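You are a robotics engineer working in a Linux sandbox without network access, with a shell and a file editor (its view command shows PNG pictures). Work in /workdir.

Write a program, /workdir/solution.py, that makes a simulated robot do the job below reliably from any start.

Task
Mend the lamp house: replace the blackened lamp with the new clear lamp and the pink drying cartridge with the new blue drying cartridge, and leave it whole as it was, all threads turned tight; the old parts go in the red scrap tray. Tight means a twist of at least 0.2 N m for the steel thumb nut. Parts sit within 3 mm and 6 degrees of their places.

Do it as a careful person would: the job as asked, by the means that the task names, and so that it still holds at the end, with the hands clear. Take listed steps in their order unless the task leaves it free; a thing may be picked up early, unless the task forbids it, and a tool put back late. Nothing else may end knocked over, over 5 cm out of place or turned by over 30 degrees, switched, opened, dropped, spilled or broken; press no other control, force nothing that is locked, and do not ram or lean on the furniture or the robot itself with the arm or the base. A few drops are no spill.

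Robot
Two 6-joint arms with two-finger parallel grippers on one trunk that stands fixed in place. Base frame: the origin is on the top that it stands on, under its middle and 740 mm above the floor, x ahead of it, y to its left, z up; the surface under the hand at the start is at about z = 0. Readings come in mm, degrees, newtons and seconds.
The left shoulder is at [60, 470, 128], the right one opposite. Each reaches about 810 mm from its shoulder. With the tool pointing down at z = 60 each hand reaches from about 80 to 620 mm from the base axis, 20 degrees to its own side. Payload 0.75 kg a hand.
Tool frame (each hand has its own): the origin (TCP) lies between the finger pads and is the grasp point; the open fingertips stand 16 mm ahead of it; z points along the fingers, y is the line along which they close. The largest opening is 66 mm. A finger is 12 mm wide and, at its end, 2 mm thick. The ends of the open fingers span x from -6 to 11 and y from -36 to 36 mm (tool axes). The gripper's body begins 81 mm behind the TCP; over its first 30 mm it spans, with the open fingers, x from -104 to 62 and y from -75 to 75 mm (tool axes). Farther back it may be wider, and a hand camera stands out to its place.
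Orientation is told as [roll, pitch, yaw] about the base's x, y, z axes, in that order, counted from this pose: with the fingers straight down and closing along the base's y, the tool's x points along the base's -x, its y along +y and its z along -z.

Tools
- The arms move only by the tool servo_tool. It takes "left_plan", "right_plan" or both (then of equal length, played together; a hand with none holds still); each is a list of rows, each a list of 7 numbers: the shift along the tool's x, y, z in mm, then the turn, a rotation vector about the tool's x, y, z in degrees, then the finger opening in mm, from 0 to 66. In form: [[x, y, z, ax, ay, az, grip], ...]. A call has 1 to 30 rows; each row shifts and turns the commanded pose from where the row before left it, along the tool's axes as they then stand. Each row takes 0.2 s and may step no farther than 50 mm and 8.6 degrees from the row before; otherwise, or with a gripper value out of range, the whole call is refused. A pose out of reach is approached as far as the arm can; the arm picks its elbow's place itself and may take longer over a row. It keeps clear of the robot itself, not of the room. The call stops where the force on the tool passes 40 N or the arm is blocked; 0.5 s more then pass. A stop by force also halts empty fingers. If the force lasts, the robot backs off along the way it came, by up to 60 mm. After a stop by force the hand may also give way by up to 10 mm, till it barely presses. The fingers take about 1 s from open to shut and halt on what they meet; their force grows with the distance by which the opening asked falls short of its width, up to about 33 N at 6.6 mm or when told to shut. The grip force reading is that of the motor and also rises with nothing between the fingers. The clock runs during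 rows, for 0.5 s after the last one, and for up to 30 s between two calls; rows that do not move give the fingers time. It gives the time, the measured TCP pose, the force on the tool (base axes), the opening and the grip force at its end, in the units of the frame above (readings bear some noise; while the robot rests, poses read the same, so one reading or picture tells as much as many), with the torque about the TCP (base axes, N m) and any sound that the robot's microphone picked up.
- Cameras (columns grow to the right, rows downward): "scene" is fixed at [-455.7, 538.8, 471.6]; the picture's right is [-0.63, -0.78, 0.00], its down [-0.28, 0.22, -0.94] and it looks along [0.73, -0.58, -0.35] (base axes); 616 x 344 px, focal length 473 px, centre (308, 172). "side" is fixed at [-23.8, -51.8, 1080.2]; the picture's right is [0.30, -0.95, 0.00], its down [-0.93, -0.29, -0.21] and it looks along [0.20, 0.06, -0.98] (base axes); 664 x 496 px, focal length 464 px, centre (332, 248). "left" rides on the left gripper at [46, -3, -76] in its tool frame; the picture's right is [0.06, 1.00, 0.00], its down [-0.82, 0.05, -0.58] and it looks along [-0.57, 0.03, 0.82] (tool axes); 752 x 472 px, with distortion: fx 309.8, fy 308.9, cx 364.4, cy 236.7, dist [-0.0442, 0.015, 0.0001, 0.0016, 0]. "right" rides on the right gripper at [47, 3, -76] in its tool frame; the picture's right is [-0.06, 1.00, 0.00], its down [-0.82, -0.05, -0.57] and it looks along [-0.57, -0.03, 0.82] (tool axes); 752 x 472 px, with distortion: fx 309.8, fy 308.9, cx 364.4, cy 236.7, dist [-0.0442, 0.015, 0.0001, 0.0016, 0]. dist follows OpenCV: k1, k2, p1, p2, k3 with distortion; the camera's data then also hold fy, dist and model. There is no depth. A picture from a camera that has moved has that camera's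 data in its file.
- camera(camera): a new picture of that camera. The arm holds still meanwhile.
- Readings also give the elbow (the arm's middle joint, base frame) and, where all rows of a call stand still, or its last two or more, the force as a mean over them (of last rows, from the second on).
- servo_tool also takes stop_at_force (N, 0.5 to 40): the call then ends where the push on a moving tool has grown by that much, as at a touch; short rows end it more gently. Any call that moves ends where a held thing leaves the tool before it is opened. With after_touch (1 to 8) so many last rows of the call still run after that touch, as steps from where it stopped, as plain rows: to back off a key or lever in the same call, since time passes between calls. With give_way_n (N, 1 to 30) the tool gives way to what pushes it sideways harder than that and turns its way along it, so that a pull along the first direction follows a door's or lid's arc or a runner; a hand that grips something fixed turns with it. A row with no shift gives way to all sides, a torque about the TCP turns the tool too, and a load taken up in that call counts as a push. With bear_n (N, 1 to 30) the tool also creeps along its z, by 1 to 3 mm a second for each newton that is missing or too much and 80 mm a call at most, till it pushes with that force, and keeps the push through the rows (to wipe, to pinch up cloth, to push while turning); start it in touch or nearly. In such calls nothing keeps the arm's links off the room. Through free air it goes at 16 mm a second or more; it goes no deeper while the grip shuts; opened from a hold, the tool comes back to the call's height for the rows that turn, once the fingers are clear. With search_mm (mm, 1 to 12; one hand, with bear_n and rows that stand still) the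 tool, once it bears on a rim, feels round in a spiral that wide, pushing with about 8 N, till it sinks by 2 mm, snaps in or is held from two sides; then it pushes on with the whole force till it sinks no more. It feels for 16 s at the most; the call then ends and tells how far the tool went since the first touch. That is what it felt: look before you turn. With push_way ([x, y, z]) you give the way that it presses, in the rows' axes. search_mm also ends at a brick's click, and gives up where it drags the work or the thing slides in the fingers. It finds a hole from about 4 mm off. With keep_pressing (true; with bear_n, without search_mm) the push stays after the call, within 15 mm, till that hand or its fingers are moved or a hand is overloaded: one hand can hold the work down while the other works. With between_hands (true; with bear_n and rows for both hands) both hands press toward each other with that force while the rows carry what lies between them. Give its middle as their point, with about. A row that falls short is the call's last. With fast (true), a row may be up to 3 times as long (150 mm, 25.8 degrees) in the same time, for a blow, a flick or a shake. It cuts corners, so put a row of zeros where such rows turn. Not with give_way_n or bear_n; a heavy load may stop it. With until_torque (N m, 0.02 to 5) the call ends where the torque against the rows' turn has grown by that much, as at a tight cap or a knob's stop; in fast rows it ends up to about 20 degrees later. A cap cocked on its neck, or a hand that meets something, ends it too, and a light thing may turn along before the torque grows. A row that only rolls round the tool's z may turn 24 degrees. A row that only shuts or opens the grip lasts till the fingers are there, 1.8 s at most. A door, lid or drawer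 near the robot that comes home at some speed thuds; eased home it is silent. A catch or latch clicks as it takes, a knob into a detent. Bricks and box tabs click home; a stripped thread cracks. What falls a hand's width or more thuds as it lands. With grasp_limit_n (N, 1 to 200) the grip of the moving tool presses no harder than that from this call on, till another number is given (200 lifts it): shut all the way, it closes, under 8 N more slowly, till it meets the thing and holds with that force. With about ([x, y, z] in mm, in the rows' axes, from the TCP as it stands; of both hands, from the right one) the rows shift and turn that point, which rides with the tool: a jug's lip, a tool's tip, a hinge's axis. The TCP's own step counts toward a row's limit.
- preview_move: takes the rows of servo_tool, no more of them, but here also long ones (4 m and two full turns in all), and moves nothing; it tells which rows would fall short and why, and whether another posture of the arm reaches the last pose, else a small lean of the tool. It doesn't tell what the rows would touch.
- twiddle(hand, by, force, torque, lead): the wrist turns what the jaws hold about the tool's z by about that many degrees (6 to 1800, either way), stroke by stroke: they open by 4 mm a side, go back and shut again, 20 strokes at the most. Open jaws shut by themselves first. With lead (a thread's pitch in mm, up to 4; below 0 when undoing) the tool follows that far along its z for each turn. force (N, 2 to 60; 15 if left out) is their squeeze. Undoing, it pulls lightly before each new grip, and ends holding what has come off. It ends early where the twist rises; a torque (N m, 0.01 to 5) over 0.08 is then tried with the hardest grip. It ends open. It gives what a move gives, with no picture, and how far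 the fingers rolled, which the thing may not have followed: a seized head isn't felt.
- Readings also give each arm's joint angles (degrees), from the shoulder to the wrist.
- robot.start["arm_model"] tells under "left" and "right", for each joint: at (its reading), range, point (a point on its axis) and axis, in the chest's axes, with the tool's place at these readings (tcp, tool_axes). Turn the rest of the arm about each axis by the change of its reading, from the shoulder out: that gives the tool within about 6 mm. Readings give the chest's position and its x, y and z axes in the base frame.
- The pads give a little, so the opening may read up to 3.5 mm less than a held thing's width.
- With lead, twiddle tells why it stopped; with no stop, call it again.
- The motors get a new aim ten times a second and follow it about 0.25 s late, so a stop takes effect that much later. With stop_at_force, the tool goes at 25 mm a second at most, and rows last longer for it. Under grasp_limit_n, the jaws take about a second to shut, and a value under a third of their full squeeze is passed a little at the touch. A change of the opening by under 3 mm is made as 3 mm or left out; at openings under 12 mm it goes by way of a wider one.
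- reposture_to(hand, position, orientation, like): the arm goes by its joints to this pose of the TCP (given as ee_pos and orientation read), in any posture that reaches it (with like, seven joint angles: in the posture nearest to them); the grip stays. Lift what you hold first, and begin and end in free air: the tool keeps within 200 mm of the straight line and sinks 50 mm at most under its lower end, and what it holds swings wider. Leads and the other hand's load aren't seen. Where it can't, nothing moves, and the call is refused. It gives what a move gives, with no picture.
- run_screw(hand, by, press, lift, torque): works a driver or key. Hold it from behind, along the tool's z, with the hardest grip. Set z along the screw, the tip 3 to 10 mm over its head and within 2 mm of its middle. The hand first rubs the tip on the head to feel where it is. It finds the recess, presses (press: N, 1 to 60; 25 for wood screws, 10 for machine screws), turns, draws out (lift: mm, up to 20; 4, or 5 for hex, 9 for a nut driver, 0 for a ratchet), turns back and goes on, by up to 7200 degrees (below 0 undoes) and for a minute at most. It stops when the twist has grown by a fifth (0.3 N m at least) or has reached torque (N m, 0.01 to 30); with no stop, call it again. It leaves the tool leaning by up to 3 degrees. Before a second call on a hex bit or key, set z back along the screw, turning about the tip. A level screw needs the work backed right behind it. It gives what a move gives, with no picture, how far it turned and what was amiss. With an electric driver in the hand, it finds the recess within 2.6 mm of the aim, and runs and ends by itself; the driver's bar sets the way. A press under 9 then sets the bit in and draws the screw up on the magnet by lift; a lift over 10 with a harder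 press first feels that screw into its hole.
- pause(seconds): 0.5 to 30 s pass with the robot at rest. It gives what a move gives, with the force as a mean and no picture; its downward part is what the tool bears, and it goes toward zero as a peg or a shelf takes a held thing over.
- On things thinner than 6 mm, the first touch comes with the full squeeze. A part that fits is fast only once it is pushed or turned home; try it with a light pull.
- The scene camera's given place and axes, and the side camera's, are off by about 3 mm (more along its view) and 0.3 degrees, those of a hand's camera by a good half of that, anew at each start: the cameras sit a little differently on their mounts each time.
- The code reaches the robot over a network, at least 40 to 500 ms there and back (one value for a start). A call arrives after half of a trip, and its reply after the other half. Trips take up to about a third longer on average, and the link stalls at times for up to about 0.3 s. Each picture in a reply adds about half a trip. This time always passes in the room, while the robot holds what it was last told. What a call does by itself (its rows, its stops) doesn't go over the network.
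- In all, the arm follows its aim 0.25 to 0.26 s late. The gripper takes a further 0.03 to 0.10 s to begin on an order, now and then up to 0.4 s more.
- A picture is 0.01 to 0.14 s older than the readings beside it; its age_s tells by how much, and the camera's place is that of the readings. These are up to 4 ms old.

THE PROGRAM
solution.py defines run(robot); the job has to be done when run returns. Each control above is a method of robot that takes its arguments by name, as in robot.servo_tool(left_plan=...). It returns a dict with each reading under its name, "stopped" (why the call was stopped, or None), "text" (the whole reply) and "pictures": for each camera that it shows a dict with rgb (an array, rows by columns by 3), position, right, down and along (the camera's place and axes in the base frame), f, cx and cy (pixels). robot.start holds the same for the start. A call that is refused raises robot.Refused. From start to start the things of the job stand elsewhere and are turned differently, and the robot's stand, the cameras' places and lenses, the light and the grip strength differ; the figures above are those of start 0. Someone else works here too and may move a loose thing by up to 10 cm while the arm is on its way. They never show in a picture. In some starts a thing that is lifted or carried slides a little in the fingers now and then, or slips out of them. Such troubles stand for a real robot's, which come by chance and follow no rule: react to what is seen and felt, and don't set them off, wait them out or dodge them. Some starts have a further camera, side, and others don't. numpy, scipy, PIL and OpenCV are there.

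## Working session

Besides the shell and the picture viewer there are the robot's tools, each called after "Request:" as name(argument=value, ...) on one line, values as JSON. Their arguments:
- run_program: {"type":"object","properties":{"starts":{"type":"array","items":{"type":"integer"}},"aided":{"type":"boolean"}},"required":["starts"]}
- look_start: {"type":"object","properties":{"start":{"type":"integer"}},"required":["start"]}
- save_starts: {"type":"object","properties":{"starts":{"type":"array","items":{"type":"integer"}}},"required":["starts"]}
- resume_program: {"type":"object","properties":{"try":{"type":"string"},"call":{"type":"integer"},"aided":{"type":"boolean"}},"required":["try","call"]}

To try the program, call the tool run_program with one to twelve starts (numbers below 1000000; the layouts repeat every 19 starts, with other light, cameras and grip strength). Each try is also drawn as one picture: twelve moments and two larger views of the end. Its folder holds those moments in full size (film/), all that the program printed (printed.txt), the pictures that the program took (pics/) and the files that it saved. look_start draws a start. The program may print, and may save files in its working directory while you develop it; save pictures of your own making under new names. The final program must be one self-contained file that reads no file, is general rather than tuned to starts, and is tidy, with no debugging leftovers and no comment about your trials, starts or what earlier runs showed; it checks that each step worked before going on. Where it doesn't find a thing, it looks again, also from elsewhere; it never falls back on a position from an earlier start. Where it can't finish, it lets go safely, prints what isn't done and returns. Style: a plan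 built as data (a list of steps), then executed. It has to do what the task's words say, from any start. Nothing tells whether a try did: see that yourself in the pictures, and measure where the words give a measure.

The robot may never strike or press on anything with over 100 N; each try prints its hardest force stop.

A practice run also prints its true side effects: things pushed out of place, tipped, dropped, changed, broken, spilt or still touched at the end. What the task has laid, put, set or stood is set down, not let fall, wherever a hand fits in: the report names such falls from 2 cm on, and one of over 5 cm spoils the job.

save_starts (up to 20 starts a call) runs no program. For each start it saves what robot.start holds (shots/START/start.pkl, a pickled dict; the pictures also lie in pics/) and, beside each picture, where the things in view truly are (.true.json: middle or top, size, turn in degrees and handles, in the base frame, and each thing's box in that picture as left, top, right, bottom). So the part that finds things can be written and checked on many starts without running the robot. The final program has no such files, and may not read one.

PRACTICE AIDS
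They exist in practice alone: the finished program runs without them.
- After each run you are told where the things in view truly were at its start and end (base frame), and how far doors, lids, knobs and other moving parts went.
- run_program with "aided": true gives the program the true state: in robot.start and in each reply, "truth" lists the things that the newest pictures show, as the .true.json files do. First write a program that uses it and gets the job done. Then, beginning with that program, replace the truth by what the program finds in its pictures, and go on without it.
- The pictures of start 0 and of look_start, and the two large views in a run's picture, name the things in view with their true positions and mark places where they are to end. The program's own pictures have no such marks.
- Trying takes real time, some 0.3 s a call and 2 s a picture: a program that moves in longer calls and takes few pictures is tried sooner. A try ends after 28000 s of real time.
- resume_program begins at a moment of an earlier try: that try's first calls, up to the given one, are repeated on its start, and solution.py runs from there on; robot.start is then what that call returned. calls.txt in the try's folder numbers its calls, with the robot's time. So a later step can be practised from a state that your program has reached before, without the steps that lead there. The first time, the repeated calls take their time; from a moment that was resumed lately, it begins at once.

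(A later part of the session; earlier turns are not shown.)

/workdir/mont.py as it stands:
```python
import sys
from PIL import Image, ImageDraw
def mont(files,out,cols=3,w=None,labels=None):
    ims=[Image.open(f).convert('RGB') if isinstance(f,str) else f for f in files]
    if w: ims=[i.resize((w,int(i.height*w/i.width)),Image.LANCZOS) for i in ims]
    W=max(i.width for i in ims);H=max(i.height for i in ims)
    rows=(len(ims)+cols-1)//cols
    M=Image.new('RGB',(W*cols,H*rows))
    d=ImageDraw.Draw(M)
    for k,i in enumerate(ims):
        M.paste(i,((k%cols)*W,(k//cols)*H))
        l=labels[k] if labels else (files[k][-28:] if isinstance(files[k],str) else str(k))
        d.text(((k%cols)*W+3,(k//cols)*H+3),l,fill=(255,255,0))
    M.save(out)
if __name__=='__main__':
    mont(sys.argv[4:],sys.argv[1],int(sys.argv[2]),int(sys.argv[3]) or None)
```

View /workdir/v/a.png

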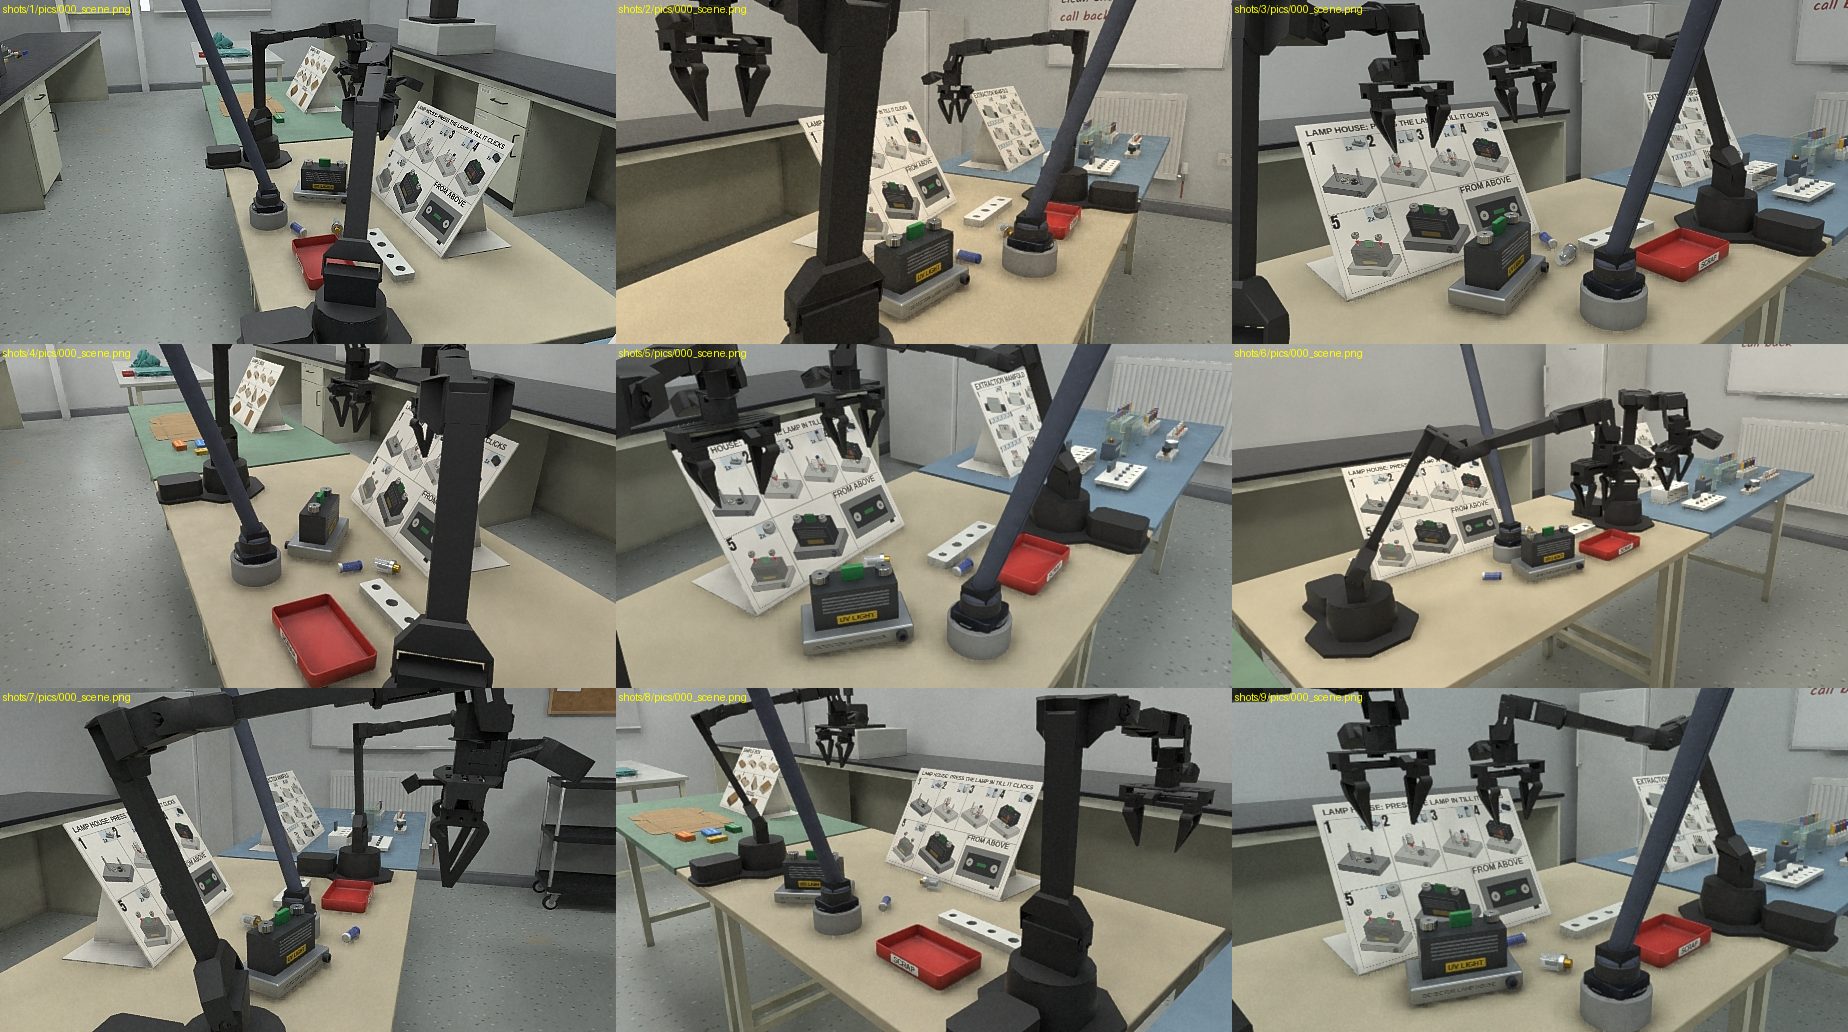

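View /workdir/v/b.png

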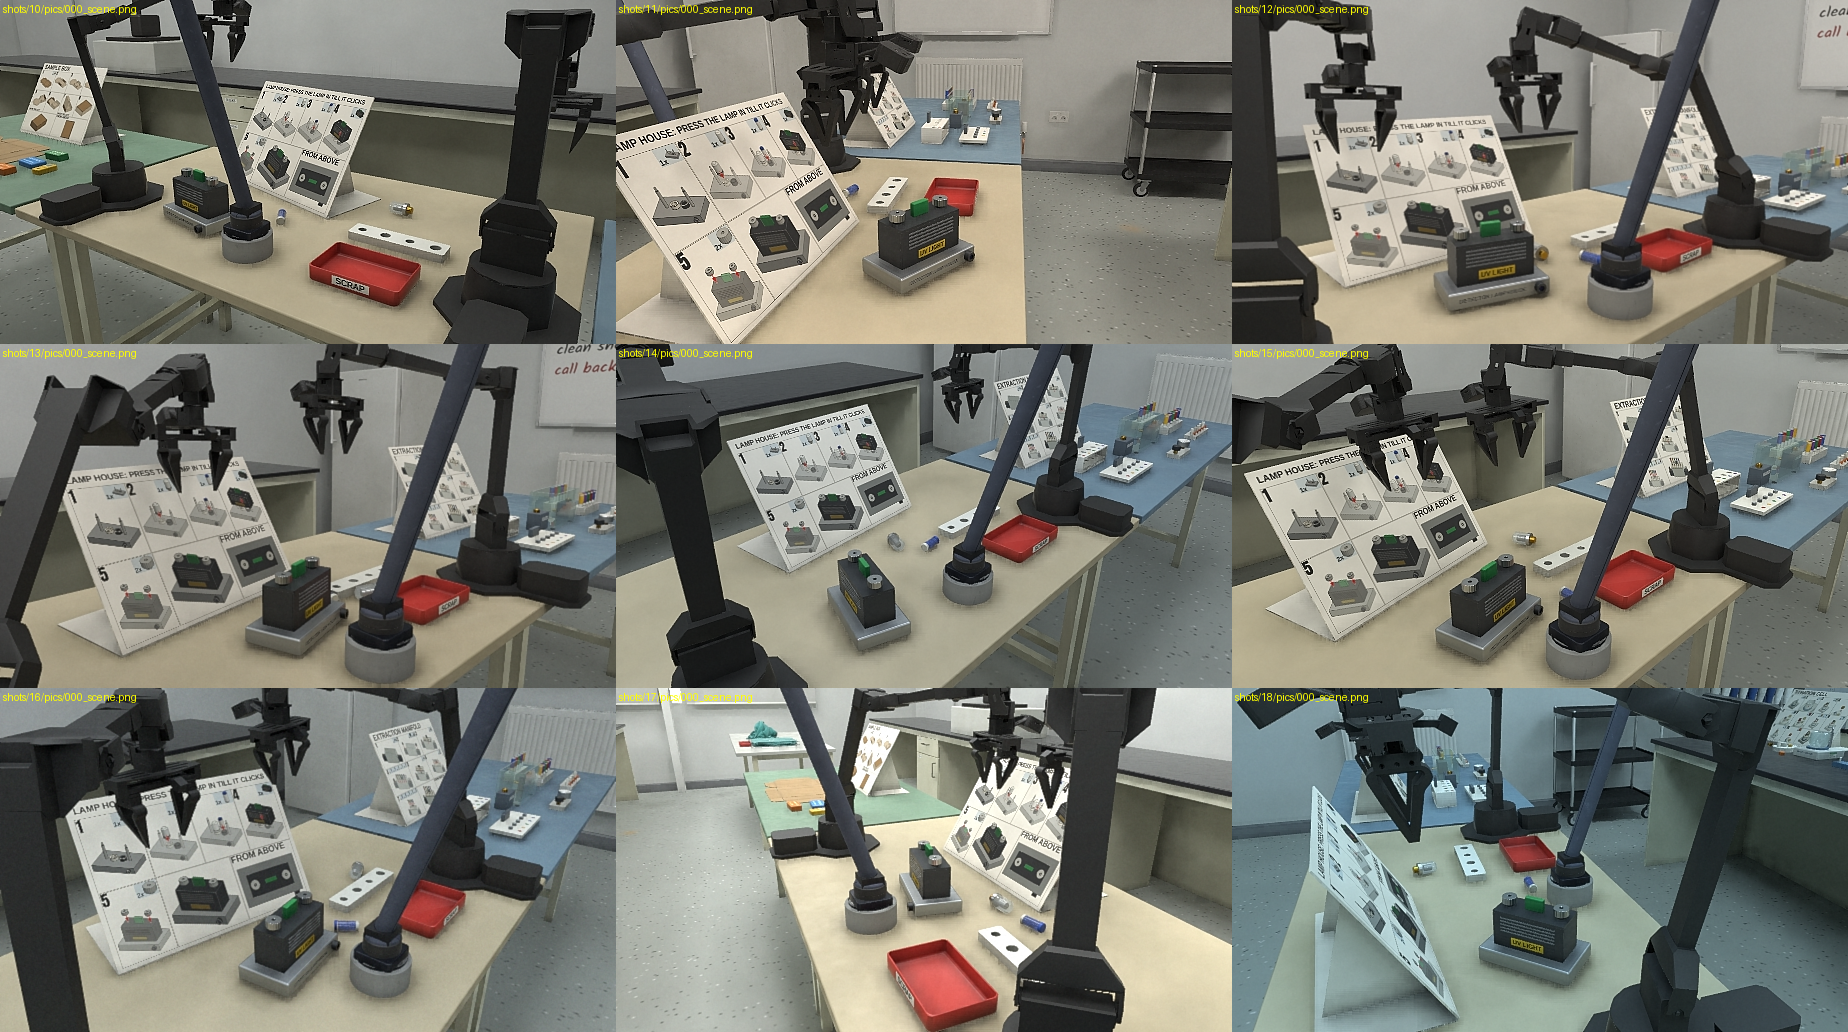

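View /workdir/v/c.png

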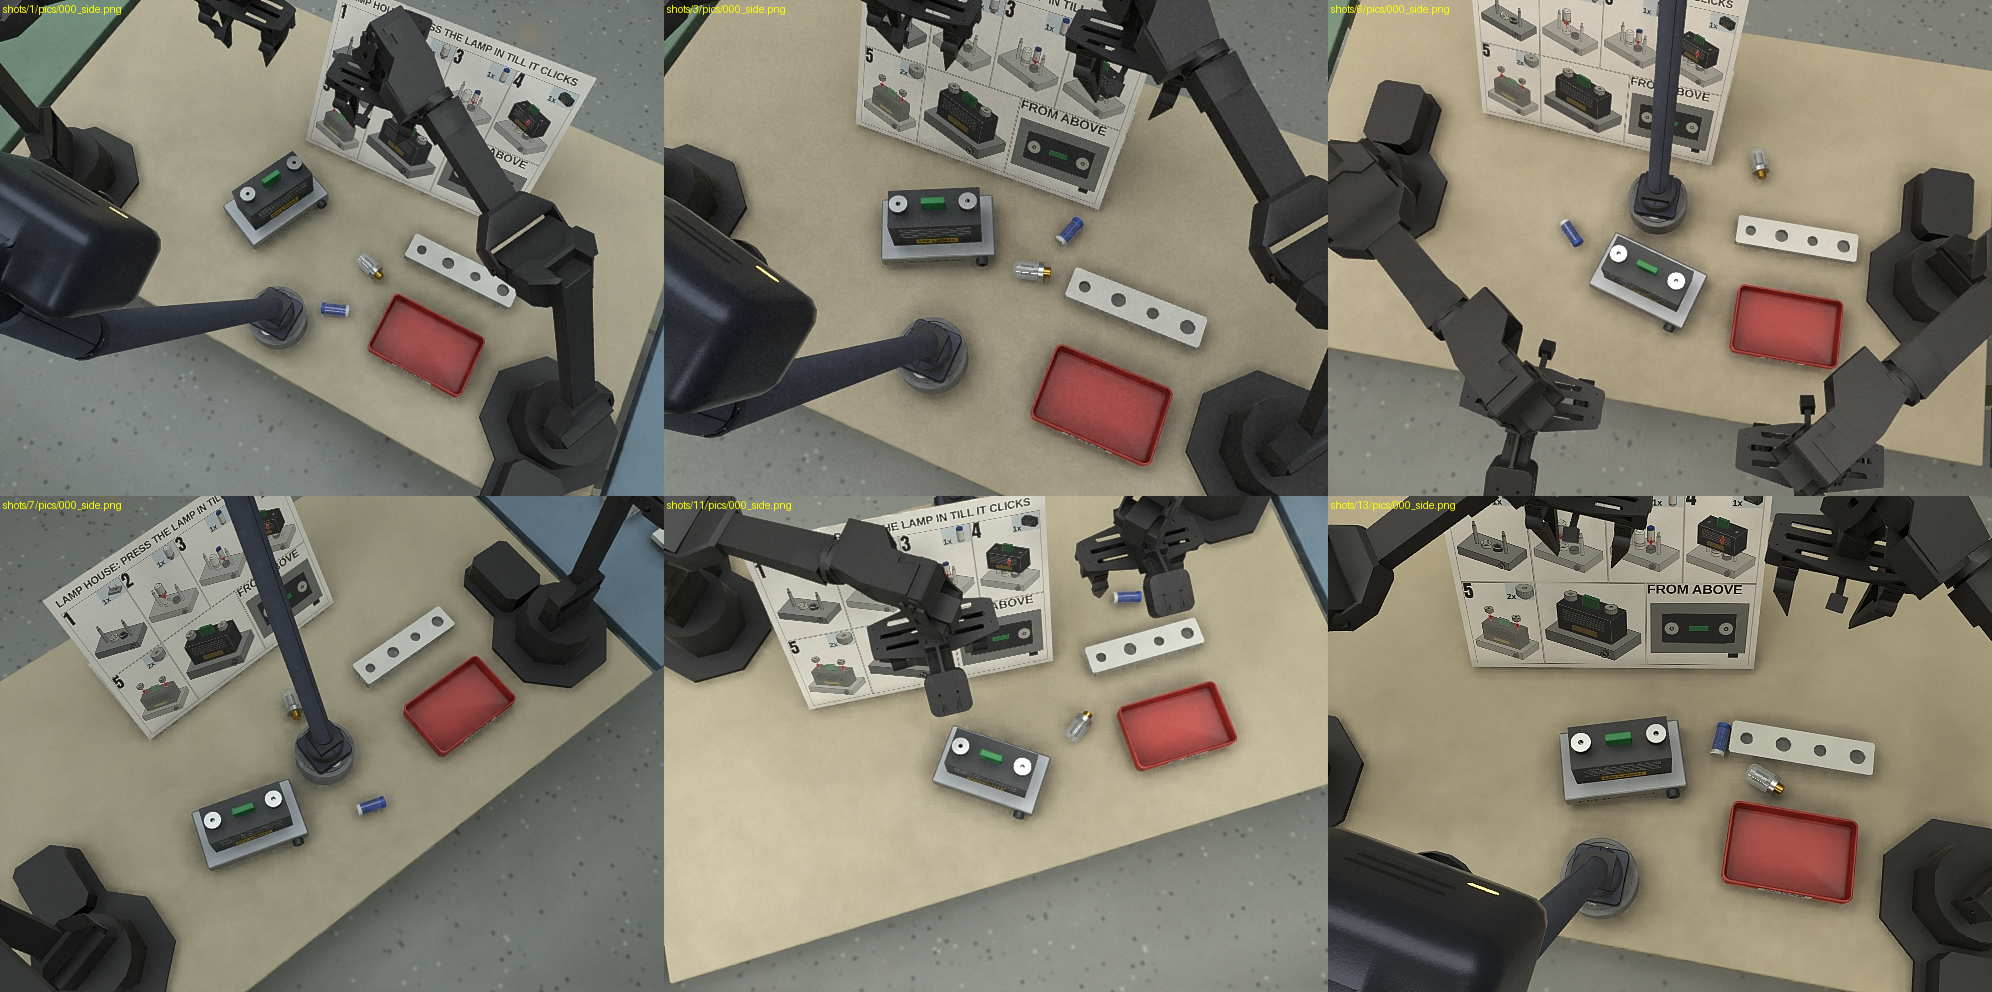

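Request:
save_starts(starts=[19,20,21,22,23,24,25,26,27,28,29,30,31,32,33,34,35,36,37,38])

```text
shots/19: start.pkl, pics/000_scene.true.json, pics/000_right.true.json, pics/000_left.true.json, pics/000_side.true.json
shots/20: start.pkl, pics/000_scene.true.json, pics/000_right.true.json, pics/000_left.true.json, pics/000_side.true.json
shots/21: start.pkl, pics/000_scene.true.json, pics/000_right.true.json, pics/000_left.true.json, pics/000_side.true.json
shots/22: start.pkl, pics/000_scene.true.json, pics/000_right.true.json, pics/000_left.true.json, pics/000_side.true.json
shots/23: start.pkl, pics/000_scene.true.json, pics/000_right.true.json, pics/000_left.true.json, pics/000_side.true.json
shots/24: start.pkl, pics/000_scene.true.json, pics/000_right.true.json, pics/000_left.true.json, pics/000_side.true.json
shots/25: start.pkl, pics/000_scene.true.json, pics/000_right.true.json, pics/000_left.true.json, pics/000_side.true.json
shots/26: start.pkl, pics/000_scene.true.json, pics/000_right.true.json, pics/000_left.true.json, pics/000_side.true.json
shots/27: start.pkl, pics/000_scene.true.json, pics/000_right.true.json, pics/000_left.true.json, pics/000_side.true.json
shots/28: start.pkl, pics/000_scene.true.json, pics/000_right.true.json, pics/000_left.true.json, pics/000_side.true.json
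shots/29: start.pkl, pics/000_scene.true.json, pics/000_right.true.json, pics/000_left.true.json, pics/000_side.true.json
shots/30: start.pkl, pics/000_scene.true.json, pics/000_right.true.json, pics/000_left.true.json, pics/000_side.true.json
shots/31: start.pkl, pics/000_scene.true.json, pics/000_right.true.json, pics/000_left.true.json, pics/000_side.true.json
shots/32: start.pkl, pics/000_scene.true.json, pics/000_right.true.json, pics/000_left.true.json, pics/000_side.true.json
shots/33: start.pkl, pics/000_scene.true.json, pics/000_right.true.json, pics/000_left.true.json, pics/000_side.true.json
shots/34: start.pkl, pics/000_scene.true.json, pics/000_right.true.json, pics/000_left.true.json, pics/000_side.true.json
shots/35: start.pkl, pics/000_scene.true.json, pics/000_right.true.json, pics/000_left.true.json, pics/000_side.true.json
shots/36: start.pkl, pics/000_scene.true.json, pics/000_right.true.json, pics/000_left.true.json, pics/000_side.true.json
shots/37: start.pkl, pics/000_scene.true.json, pics/000_right.true.json, pics/000_left.true.json, pics/000_side.true.json
shots/38: start.pkl, pics/000_scene.true.json, pics/000_right.true.json, pics/000_left.true.json, pics/000_side.true.json
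```

```bash
cd /workdir; python3 mont.py v/a.png 2 0 shots/{3,9,13,11}/pics/000_left.png shots/{3,11}/pics/000_right.png; python3 -c "
from PIL import Image
Image.open('shots/13/pics/000_side.png').crop((120,0,560,330)).resize((1760,1320),Image.LANCZOS).save('v/b.png')"
```

```text
(no output)
```

View /workdir/v/a.png

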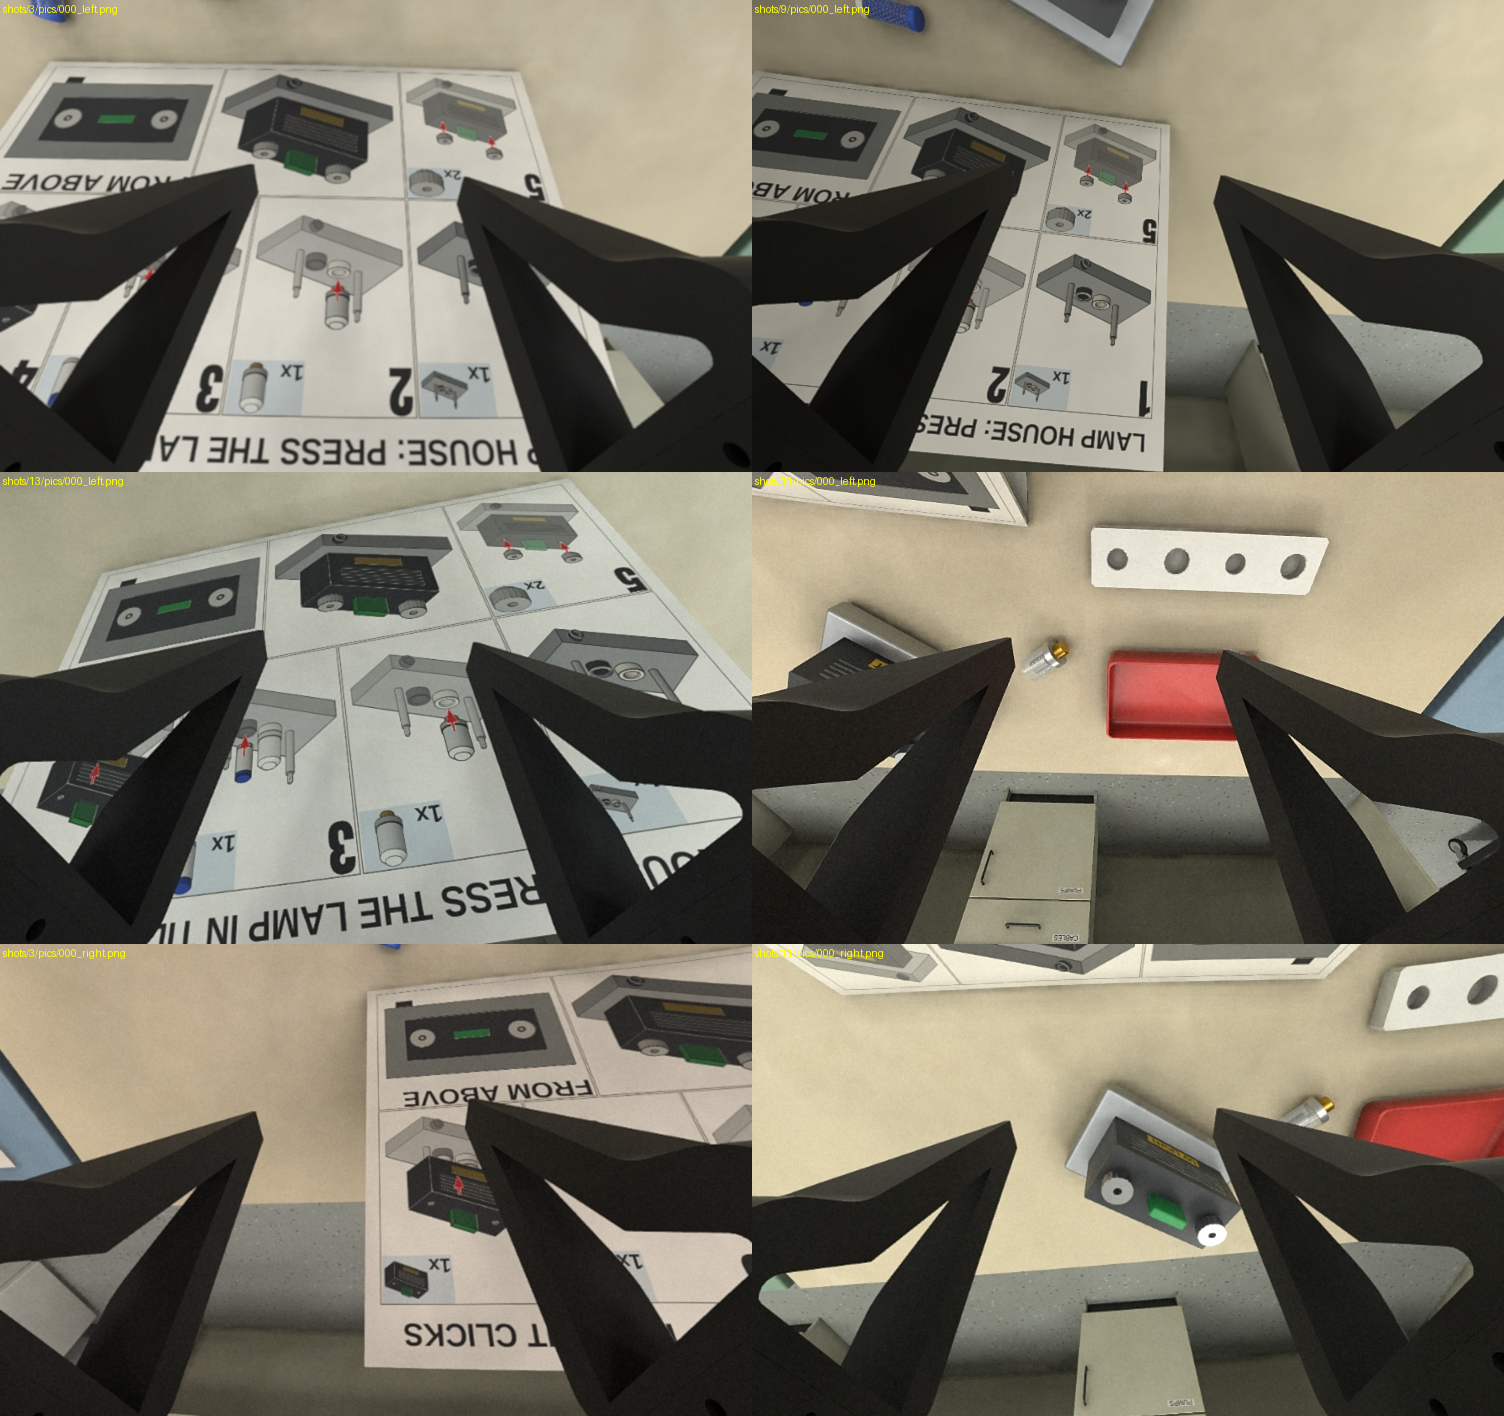

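View /workdir/v/b.png

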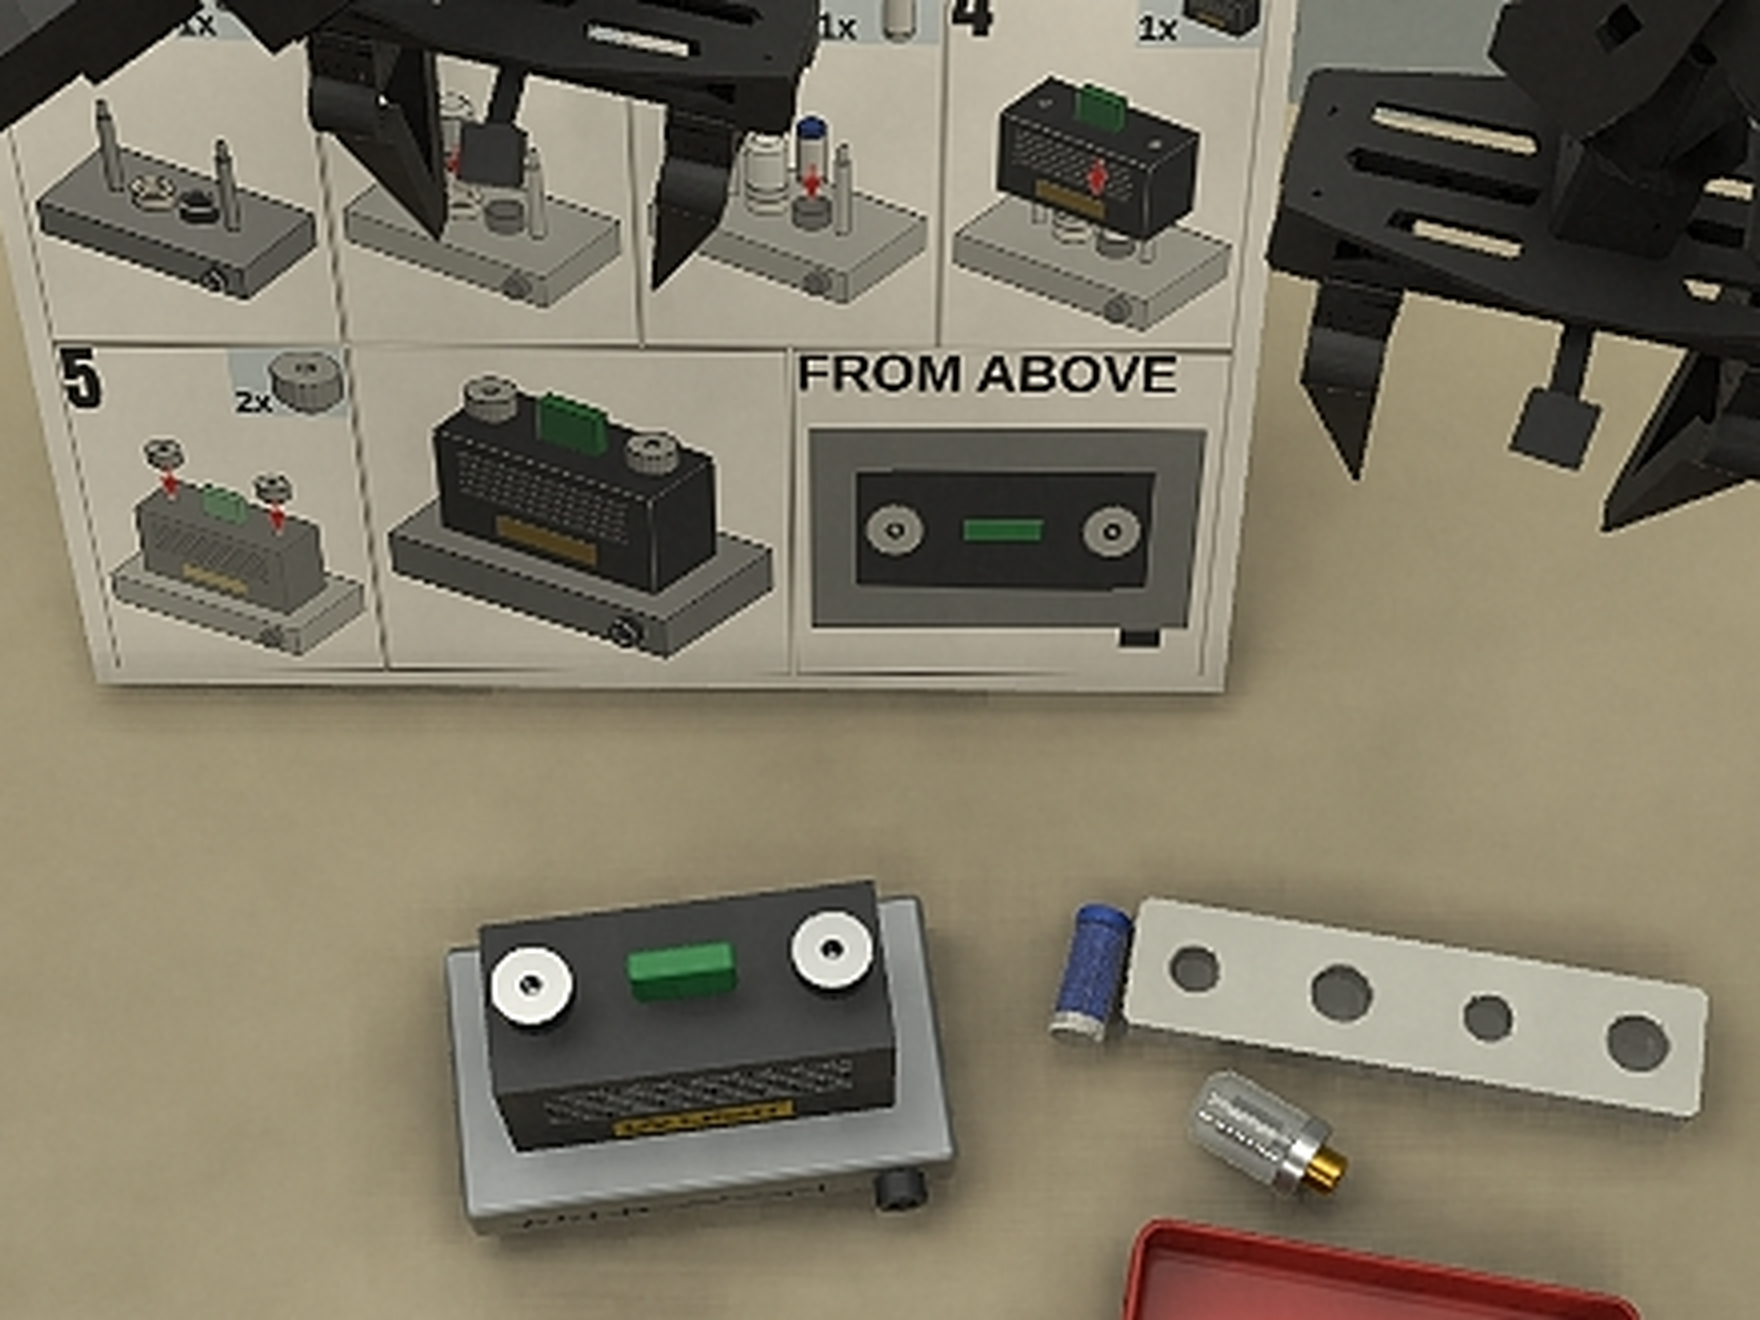

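```bash
cd /workdir; python3 -c "
import pickle,json,glob
import numpy as np
for s0 in range(19):
  for s in (s0,s0+19):
    d=pickle.load(open(f'shots/{s}/start.pkl','rb'))
    T=json.load(open(f'shots/{s}/pics/000_side.true.json'))['things']
    o=''
    for t in T:
        if t['name'] in('lamp hood','clear lamp','blue drying cartridge','lamp scrap','spares holder','leaflet'): o+=' %s%s/%d'%(t['name'][:6],[int(x) for x in t.get('centre',t.get('top'))[:2]],t['yaw'])
    print(s,o,d['pictures']['side']['position'],d['pictures']['side']['f'],d['pictures']['left']['f'])
"
```

```text
0  lamp h[145, 173]/-88 blue d[168, -30]/14 clear [237, -293]/1 lamp s[30, -240]/-90 leafle[405, 113]/-78 spares[189, -295]/-63 leafle[389, -890]/-90 [ -23.8  -51.8 1080.2] 464.4 309.8
19  lamp h[145, 173]/-88 blue d[168, -30]/14 clear [237, -293]/1 lamp s[30, -240]/-90 spares[189, -295]/-63 leafle[405, 113]/-78 leafle[389, -890]/-90 [ -37.6  -13.1 1110.3] 449.5 309.8
1  lamp h[188, 114]/-24 blue d[63, -77]/-68 clear [159, -95]/153 lamp s[80, -240]/-90 leafle[437, -71]/-88 spares[230, -240]/-90 [-142.8 -183.6  945.7] 550.9 309.8
20  lamp h[188, 114]/-24 blue d[63, -77]/-68 clear [159, -95]/153 lamp s[80, -240]/-90 leafle[437, -71]/-88 spares[230, -240]/-90 [  91.    69.2 1068. ] 579.6 309.8
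2  lamp h[131, 193]/-101 blue d[107, 38]/-1 clear [90, -118]/-124 lamp s[30, -240]/-90 spares[180, -240]/-90 leafle[378, -68]/-88 leafle[389, -890]/-90 [ 255.7 -242.1 1107.8] 623.1 309.8
21  lamp h[131, 193]/-101 blue d[107, 38]/-1 clear [90, -118]/-124 lamp s[30, -240]/-90 spares[180, -240]/-90 leafle[378, -68]/-88 leafle[389, -890]/-90 [-108.2  105.  1123.6] 494.9 309.8
3  lamp h[180, 73]/-64 blue d[257, -110]/161 clear [175, -81]/24 lamp s[30, -240]/-90 leafle[404, 73]/-89 spares[180, -240]/-90 [-148.2 -161.2  930.4] 654.6 309.8
22  lamp h[180, 73]/-64 blue d[257, -110]/161 clear [175, -81]/24 lamp s[30, -240]/-90 leafle[404, 73]/-89 spares[180, -240]/-90 [-204.3 -130.3 1286.1] 681.4 309.8
4  lamp h[173, 68]/-130 blue d[177, -67]/171 clear [243, -100]/44 lamp s[30, -240]/-90 leafle[423, 37]/-97 spares[180, -240]/-90 [-77.5  26.  971.9] 681.4 309.8
23  lamp h[173, 68]/-130 blue d[177, -67]/171 clear [243, -100]/44 lamp s[30, -240]/-90 leafle[423, 37]/-97 spares[180, -240]/-90 [-159.6  283.  1262.9] 681.4 309.8
5  lamp h[170, 98]/-129 blue d[127, -155]/87 clear [276, -67]/124 lamp s[30, -240]/-90 leafle[431, -30]/-87 spares[180, -240]/-90 [-268.4  155.  1218.4] 681.4 309.8
24  lamp h[170, 98]/-129 blue d[127, -155]/87 clear [276, -67]/124 lamp s[30, -240]/-90 leafle[431, -30]/-87 spares[180, -240]/-90 [-45.7 111.1 920.4] 627.5 309.8
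6  lamp h[134, 8]/74 blue d[74, -135]/-136 clear [-105, 161]/116 lamp s[170, 240]/90 spares[20, 240]/90 [ 346.4   64.4 1015.3] 621.2 309.8
25  lamp h[134, 8]/74 blue d[74, -135]/-136 clear [-105, 161]/116 lamp s[170, 240]/90 spares[20, 240]/90 [  73.1  -38.7 1041.3] 438.1 309.8
7  lamp h[24, -170]/73 blue d[117, 8]/-109 clear [-109, 11]/-116 lamp s[70, 240]/90 [ 314.2 -220.9 1109.7] 681.4 309.8
26  lamp h[24, -170]/73 blue d[117, 8]/-109 clear [-109, 11]/-116 lamp s[70, 240]/90 [ 392.6   97.5 1111.8] 667.0 309.8
8  lamp h[48, 167]/-49 blue d[129, 3]/-142 clear [290, 19]/14 lamp s[30, -240]/-90 spares[180, -240]/-90 leafle[434, 50]/-90 leafle[389, -890]/-90 [-169.9  -29.7 1133.9] 526.1 309.8
27  lamp h[48, 167]/-49 blue d[129, 3]/-142 clear [290, 19]/14 lamp s[30, -240]/-90 spares[180, -240]/-90 leafle[389, -890]/-90 [-173.    -2.6 1137. ] 483.3 309.8
9  lamp h[216, 111]/-113 blue d[270, -38]/-99 clear [149, -28]/108 lamp s[80, -240]/-90 leafle[435, 13]/-92 spares[230, -240]/-90 [-99.9 -45.1 918.5] 681.4 309.8
28  lamp h[216, 111]/-113 blue d[270, -38]/-99 clear [149, -28]/108 lamp s[80, -240]/-90 leafle[435, 13]/-92 spares[230, -240]/-90 [  70.2 -137.4  952.5] 531.2 309.8
10  lamp h[64, 187]/-100 blue d[158, 32]/-149 clear [342, -182]/7 lamp s[30, -240]/-90 leafle[367, 124]/-106 spares[180, -240]/-90 leafle[389, -890]/-90 [-341.5  104.3 1374.1] 681.4 309.8
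29  lamp h[64, 187]/-100 blue d[158, 32]/-149 clear [342, -182]/7 leafle[367, 124]/-106 spares[180, -240]/-90 leafle[389, -890]/-90 [-341.5  246.9 1390.3] 681.4 309.8
11  lamp h[455, -71]/55 blue d[222, 245]/-103 clear [424, 88]/28 lamp s[470, 240]/90 leafle[186, -118]/86 spares[320, 240]/90 [ 662.5 -125.7  988.3] 614.5 309.8
30  lamp h[455, -71]/55 blue d[222, 245]/-104 clear [424, 88]/28 lamp s[470, 240]/90 leafle[186, -118]/86 spares[320, 240]/90 [ 718.2 -132.2  971.1] 666.1 309.8
12  lamp h[171, 123]/-105 blue d[151, -98]/12 clear [235, -35]/66 lamp s[80, -240]/-90 leafle[437, 98]/-88 spares[230, -240]/-90 [-130.4  152.9  944.7] 681.4 309.8
31  lamp h[171, 123]/-105 blue d[151, -98]/12 clear [235, -35]/66 lamp s[80, -240]/-90 leafle[437, 98]/-88 spares[230, -240]/-90 [-51.6 -48.2 997.8] 654.0 309.8
13  lamp h[165, 4]/-73 blue d[224, -126]/175 clear [174, -196]/149 lamp s[80, -240]/-90 leafle[406, 65]/-80 spares[230, -240]/-90 [-119.4 -106.1  925.2] 681.4 309.8
32  lamp h[165, 4]/-73 blue d[224, -126]/175 clear [174, -196]/149 lamp s[80, -240]/-90 leafle[406, 65]/-80 spares[230, -240]/-90 [-41.5 -73.2 947.5] 652.3 309.8
14  lamp h[82, 193]/-19 blue d[172, -78]/97 clear [234, -24]/80 lamp s[30, -240]/-90 spares[180, -240]/-90 leafle[389, -890]/-90 leafle[431, 13]/-84 [ 292.   -79.2 1136.7] 607.8 309.8
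33  lamp h[82, 193]/-19 blue d[172, -78]/97 clear [234, -24]/80 lamp s[30, -240]/-90 spares[180, -240]/-90 leafle[389, -890]/-90 [  47.   -14.8 1124.2] 455.6 309.8
15  lamp h[157, 46]/-75 blue d[118, -113]/-4 clear [361, -214]/-57 lamp s[80, -240]/-90 leafle[448, 81]/-74 spares[230, -240]/-90 [-30.   42.5 960. ] 681.4 309.8
34  lamp h[157, 46]/-75 blue d[118, -113]/-4 clear [361, -214]/-57 lamp s[80, -240]/-90 leafle[448, 81]/-74 spares[230, -240]/-90 [ -93.4 -187.8  940.9] 568.0 309.8
16  lamp h[145, 56]/-83 blue d[125, -90]/-146 clear [238, -306]/-166 lamp s[30, -240]/-90 leafle[392, 37]/-104 spares[180, -240]/-90 [-176.9  289.5 1275.3] 681.4 309.8
35  lamp h[145, 56]/-83 blue d[125, -90]/-146 clear [238, -306]/-166 lamp s[30, -240]/-90 leafle[392, 37]/-104 spares[180, -240]/-90 [-81.2 166.2 960.8] 630.6 309.8
17  lamp h[147, 54]/-100 blue d[275, -144]/106 clear [262, -52]/1 lamp s[30, -240]/-90 leafle[413, 112]/-88 spares[180, -240]/-90 [-68.7  -7.5 994.5] 681.4 309.8
36  lamp h[147, 54]/-100 blue d[275, -144]/106 clear [262, -52]/1 lamp s[30, -240]/-90 leafle[413, 112]/-88 spares[180, -240]/-90 [ 245.8   87.1 1354.1] 681.4 309.8
18  lamp h[139, 199]/-44 blue d[70, -67]/89 clear [291, -225]/-87 lamp s[30, -240]/-90 spares[180, -240]/-90 leafle[405, 114]/-84 leafle[389, -890]/-90 [-181.4  -39.6 1110.6] 541.4 309.8
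37  lamp h[139, 199]/-44 blue d[70, -67]/89 clear [291, -225]/-87 lamp s[30, -240]/-90 spares[180, -240]/-90 leafle[405, 114]/-84 leafle[389, -890]/-90 [  54.3 -145.5 1167.6] 464.1 309.8
```

```bash
cd /workdir; cat > solution.py <<'E'
import numpy as np, os, sys, pickle, time
from scipy.spatial.transform import Rotation as Rot
from PIL import Image
R0=np.diag([-1.,1,-1])
def pose(r,h):
    return np.array(r[h+'_ee_pos'],float), Rot.from_euler('xyz',r[h+'_orientation'],degrees=True).as_matrix()@R0
def rows(p0,Ra,p1,Rb,g,mm=30,deg=7):
    rv=Rot.from_matrix(Ra.T@Rb).as_rotvec(degrees=True)
    n=int(max(1,np.ceil(np.linalg.norm(p1-p0)/mm),np.ceil(np.linalg.norm(rv)/deg)))
    out=[];R=Ra
    for i in range(n):
        out.append([*(R.T@(p1-p0)/n),*(rv/n),g]); R=R@Rot.from_rotvec(rv/n,degrees=True).as_matrix()
    return [[float(x) for x in o] for o in out]
def run(robot):
    print(os.getcwd(),os.path.exists('/workdir/mont.py'),sys.version,os.cpu_count())
    print([a for a in dir(robot) if not a.startswith('_')])
    r=robot.start
    print(r.keys()); print(r.get('truth'))
    h='left'
    p,R=pose(r,h)
    def go(p1,R1,g=66,**k):
        nonlocal p,R
        t=time.time()
        r=robot.servo_tool(**{h+'_plan':rows(p,R,np.array(p1,float),R1,g)},**k)
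        p,R=np.array(p1,float),R1
        q,S=pose(r,h)
        print('cmd',p,'err',(q-p).round(1),Rot.from_matrix(S@R.T).as_rotvec(degrees=True).round(1),r[h+'_force'],r['time_s'],r['stopped'],list(r['pictures']),round(time.time()-t,2))
        return r
    Y=lambda a:Rot.from_euler('z',a,degrees=True).as_matrix()@R0
    r=go([250,141,260],R0); print(r['text']); print(r.keys())
    r=go([250,141,260],R0)
    r=go([250,141,260],R0)
    r=go([180,73,260],Y(-64))
    r=robot.camera(camera='left'); print(r['text'])
    robot.camera(camera='side'); robot.camera(camera='scene')
    r=go([180,73,200],Y(-64))
    r=robot.camera(camera='left')
    r=go([180,73,160],Y(-64))
    r=robot.camera(camera='left')
    for i in range(6): r=go([181+i,73,160],Y(-64))
    for i in range(6): r=go([185-i,73,160],Y(-64))
    for i in range(6): r=go([180,73,161+i],Y(-64))
    for i in range(6): r=go([180,73,165-i],Y(-64))
    r=go([159,117,160],Y(26))
    r=robot.camera(camera='left')
    r=go([159,117,160],Y(26),20)
    r=robot.camera(camera='left')
    r=robot.preview_move(left_plan=rows(p,R,np.array([20.,20,60]),R,66)); print(r)
    r=robot.preview_move(left_plan=rows(p,R,np.array([200.,-400,60]),R,66)); print(r)
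E
```

```text
(no output)
```

Request:
run_program(starts=[3], aided=true)

```text
start 3: the program ran to its end; ended at 34 s after 41 calls; force stops 0; side effects: none; picture: runs/003_start3/film.png
truly, at the start (base frame, mm): lamp house base middle [175.0, 71.0, 52.0], turned -64.0 degrees; lamp hood middle [180.0, 73.0, 75.0], turned -64.0 degrees; blue drying cartridge middle [257.0, -110.0, 10.0], turned 161.0 degrees; clear lamp middle [175.0, -81.0, 14.0], turned 24.0 degrees; steel thumb nut middle [159.0, 117.0, 104.0], turned -64.0 degrees; steel thumb nut middle [201.0, 30.0, 104.0], turned -64.0 degrees; lamp scrap top [30.0, -240.0, 4.0], turned -90.0 degrees; leaflet middle [404.0, 73.0, 133.0], turned -89.0 degrees; spares holder middle [180.0, -240.0, 10.0], turned -90.0 degrees; red scrap tray middle [30.0, -240.0, 15.0], turned -90.0 degrees
truly, at the end (base frame, mm): lamp house base middle [175.0, 71.0, 52.0], turned -64.0 degrees; lamp hood middle [180.0, 73.0, 75.0], turned -64.0 degrees; blue drying cartridge middle [257.0, -110.0, 10.0], turned 161.0 degrees; clear lamp middle [175.0, -81.0, 14.0], turned 24.0 degrees; steel thumb nut middle [159.0, 117.0, 104.0], turned -64.0 degrees; steel thumb nut middle [201.0, 30.0, 104.0], turned -64.0 degrees; lamp scrap top [30.0, -240.0, 4.0], turned -90.0 degrees; leaflet middle [404.0, 73.0, 133.0], turned -89.0 degrees; spares holder middle [180.0, -240.0, 10.0], turned -90.0 degrees; red scrap tray middle [30.0, -240.0, 15.0], turned -90.0 degrees
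 'foot_top_z': [96.0, 113.0]}, {'name': 'steel thumb nut', 'centre': [201.0, 30.0, 104.0], 'size': [26.0, 26.0, 17.0], 'yaw': -64.0, 'tilt': 0, 'foot_top_z': [96.0, 113.0]}, {'name': 'lamp scrap', 'top': [30.0, -240.0, 4.0], 'size': [164.0, 104.0], 'yaw': -90.0}, {'name': 'leaflet', 'centre': [404.0, 73.0, 133.0], 'size': [420.0, 193.0, 265.0], 'yaw': -89.0, 'tilt': 0, 'foot_top_z': [0.0, 265.0]}, {'name': 'spares holder', 'centre': [180.0, -240.0, 10.0], 'size': [201.0, 48.0, 19.0], 'yaw': -90.0, 'tilt': 0, 'foot_top_z': [0.0, 19.0]}, {'name': 'red scrap tray', 'centre': [30.0, -240.0, 15.0], 'size': [170.0, 110.0, 30.0], 'yaw': -90.0, 'tilt': 0, 'foot_top_z': [0.0, 30.0]}], 'pictures': {}}
{'stopped': None, 'text': 'left hand would fall short: row 8, 9, 10, 11, 12, 13, 14, 15, 16, 17, 18 (row 8: the arm is stretched; short by 21.0 mm and 0.0 degrees; no clear posture reaches the last pose from here)', 'left hand would fall short': 'row 8, 9, 10, 11, 12, 13, 14, 15, 16, 17, 18 (row 8: the arm is stretched; short by 21.0 mm and 0.0 degrees; no clear posture reaches the last pose from here)', 'truth': [{'name': 'lamp house base', 'centre': [175.0, 71.0, 52.0], 'size': [170.0, 110.0, 105.0], 'yaw': -64.0, 'tilt': 0, 'foot_top_z': [0.0, 105.0]}, {'name': 'lamp hood', 'centre': [180.0, 73.0, 75.0], 'size': [130.0, 58.0, 90.0], 'yaw': -64.0, 'tilt': 0, 'foot_top_z': [30.0, 120.0]}, {'name': 'blue drying cartridge', 'centre': [257.0, -110.0, 10.0], 'size': [20.0, 20.0, 48.0], 'yaw': 161.0, 'tilt': 90, 'foot_top_z': [0.0, 20.0]}, {'name': 'clear lamp', 'centre': [175.0, -81.0, 14.0], 'size': [30.0, 30.0, 56.0], 'yaw': 24.0, 'tilt': 92, 'foot_top_z': [-4.0, 33.0]}, {'name': 'steel thumb nut', 'centre': [159.0, 117.0, 104.0], 'size': [26.0, 26.0, 17.0], 'yaw': -64.0, 'tilt': 0, 'foot_top_z':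 [96.0, 113.0]}, {'name': 'steel thumb nut', 'centre': [201.0, 30.0, 104.0], 'size': [26.0, 26.0, 17.0], 'yaw': -64.0, 'tilt': 0, 'foot_top_z': [96.0, 113.0]}, {'name': 'lamp scrap', 'top': [30.0, -240.0, 4.0], 'size': [164.0, 104.0], 'yaw': -90.0}, {'name': 'leaflet', 'centre': [404.0, 73.0, 133.0], 'size': [420.0, 193.0, 265.0], 'yaw': -89.0, 'tilt': 0, 'foot_top_z': [0.0, 265.0]}, {'name': 'spares holder', 'centre': [180.0, -240.0, 10.0], 'size': [201.0, 48.0, 19.0], 'yaw': -90.0, 'tilt': 0, 'foot_top_z': [0.0, 19.0]}, {'name': 'red scrap tray', 'centre': [30.0, -240.0, 15.0], 'size': [170.0, 110.0, 30.0], 'yaw': -90.0, 'tilt': 0, 'foot_top_z': [0.0, 30.0]}], 'pictures': {}}
```

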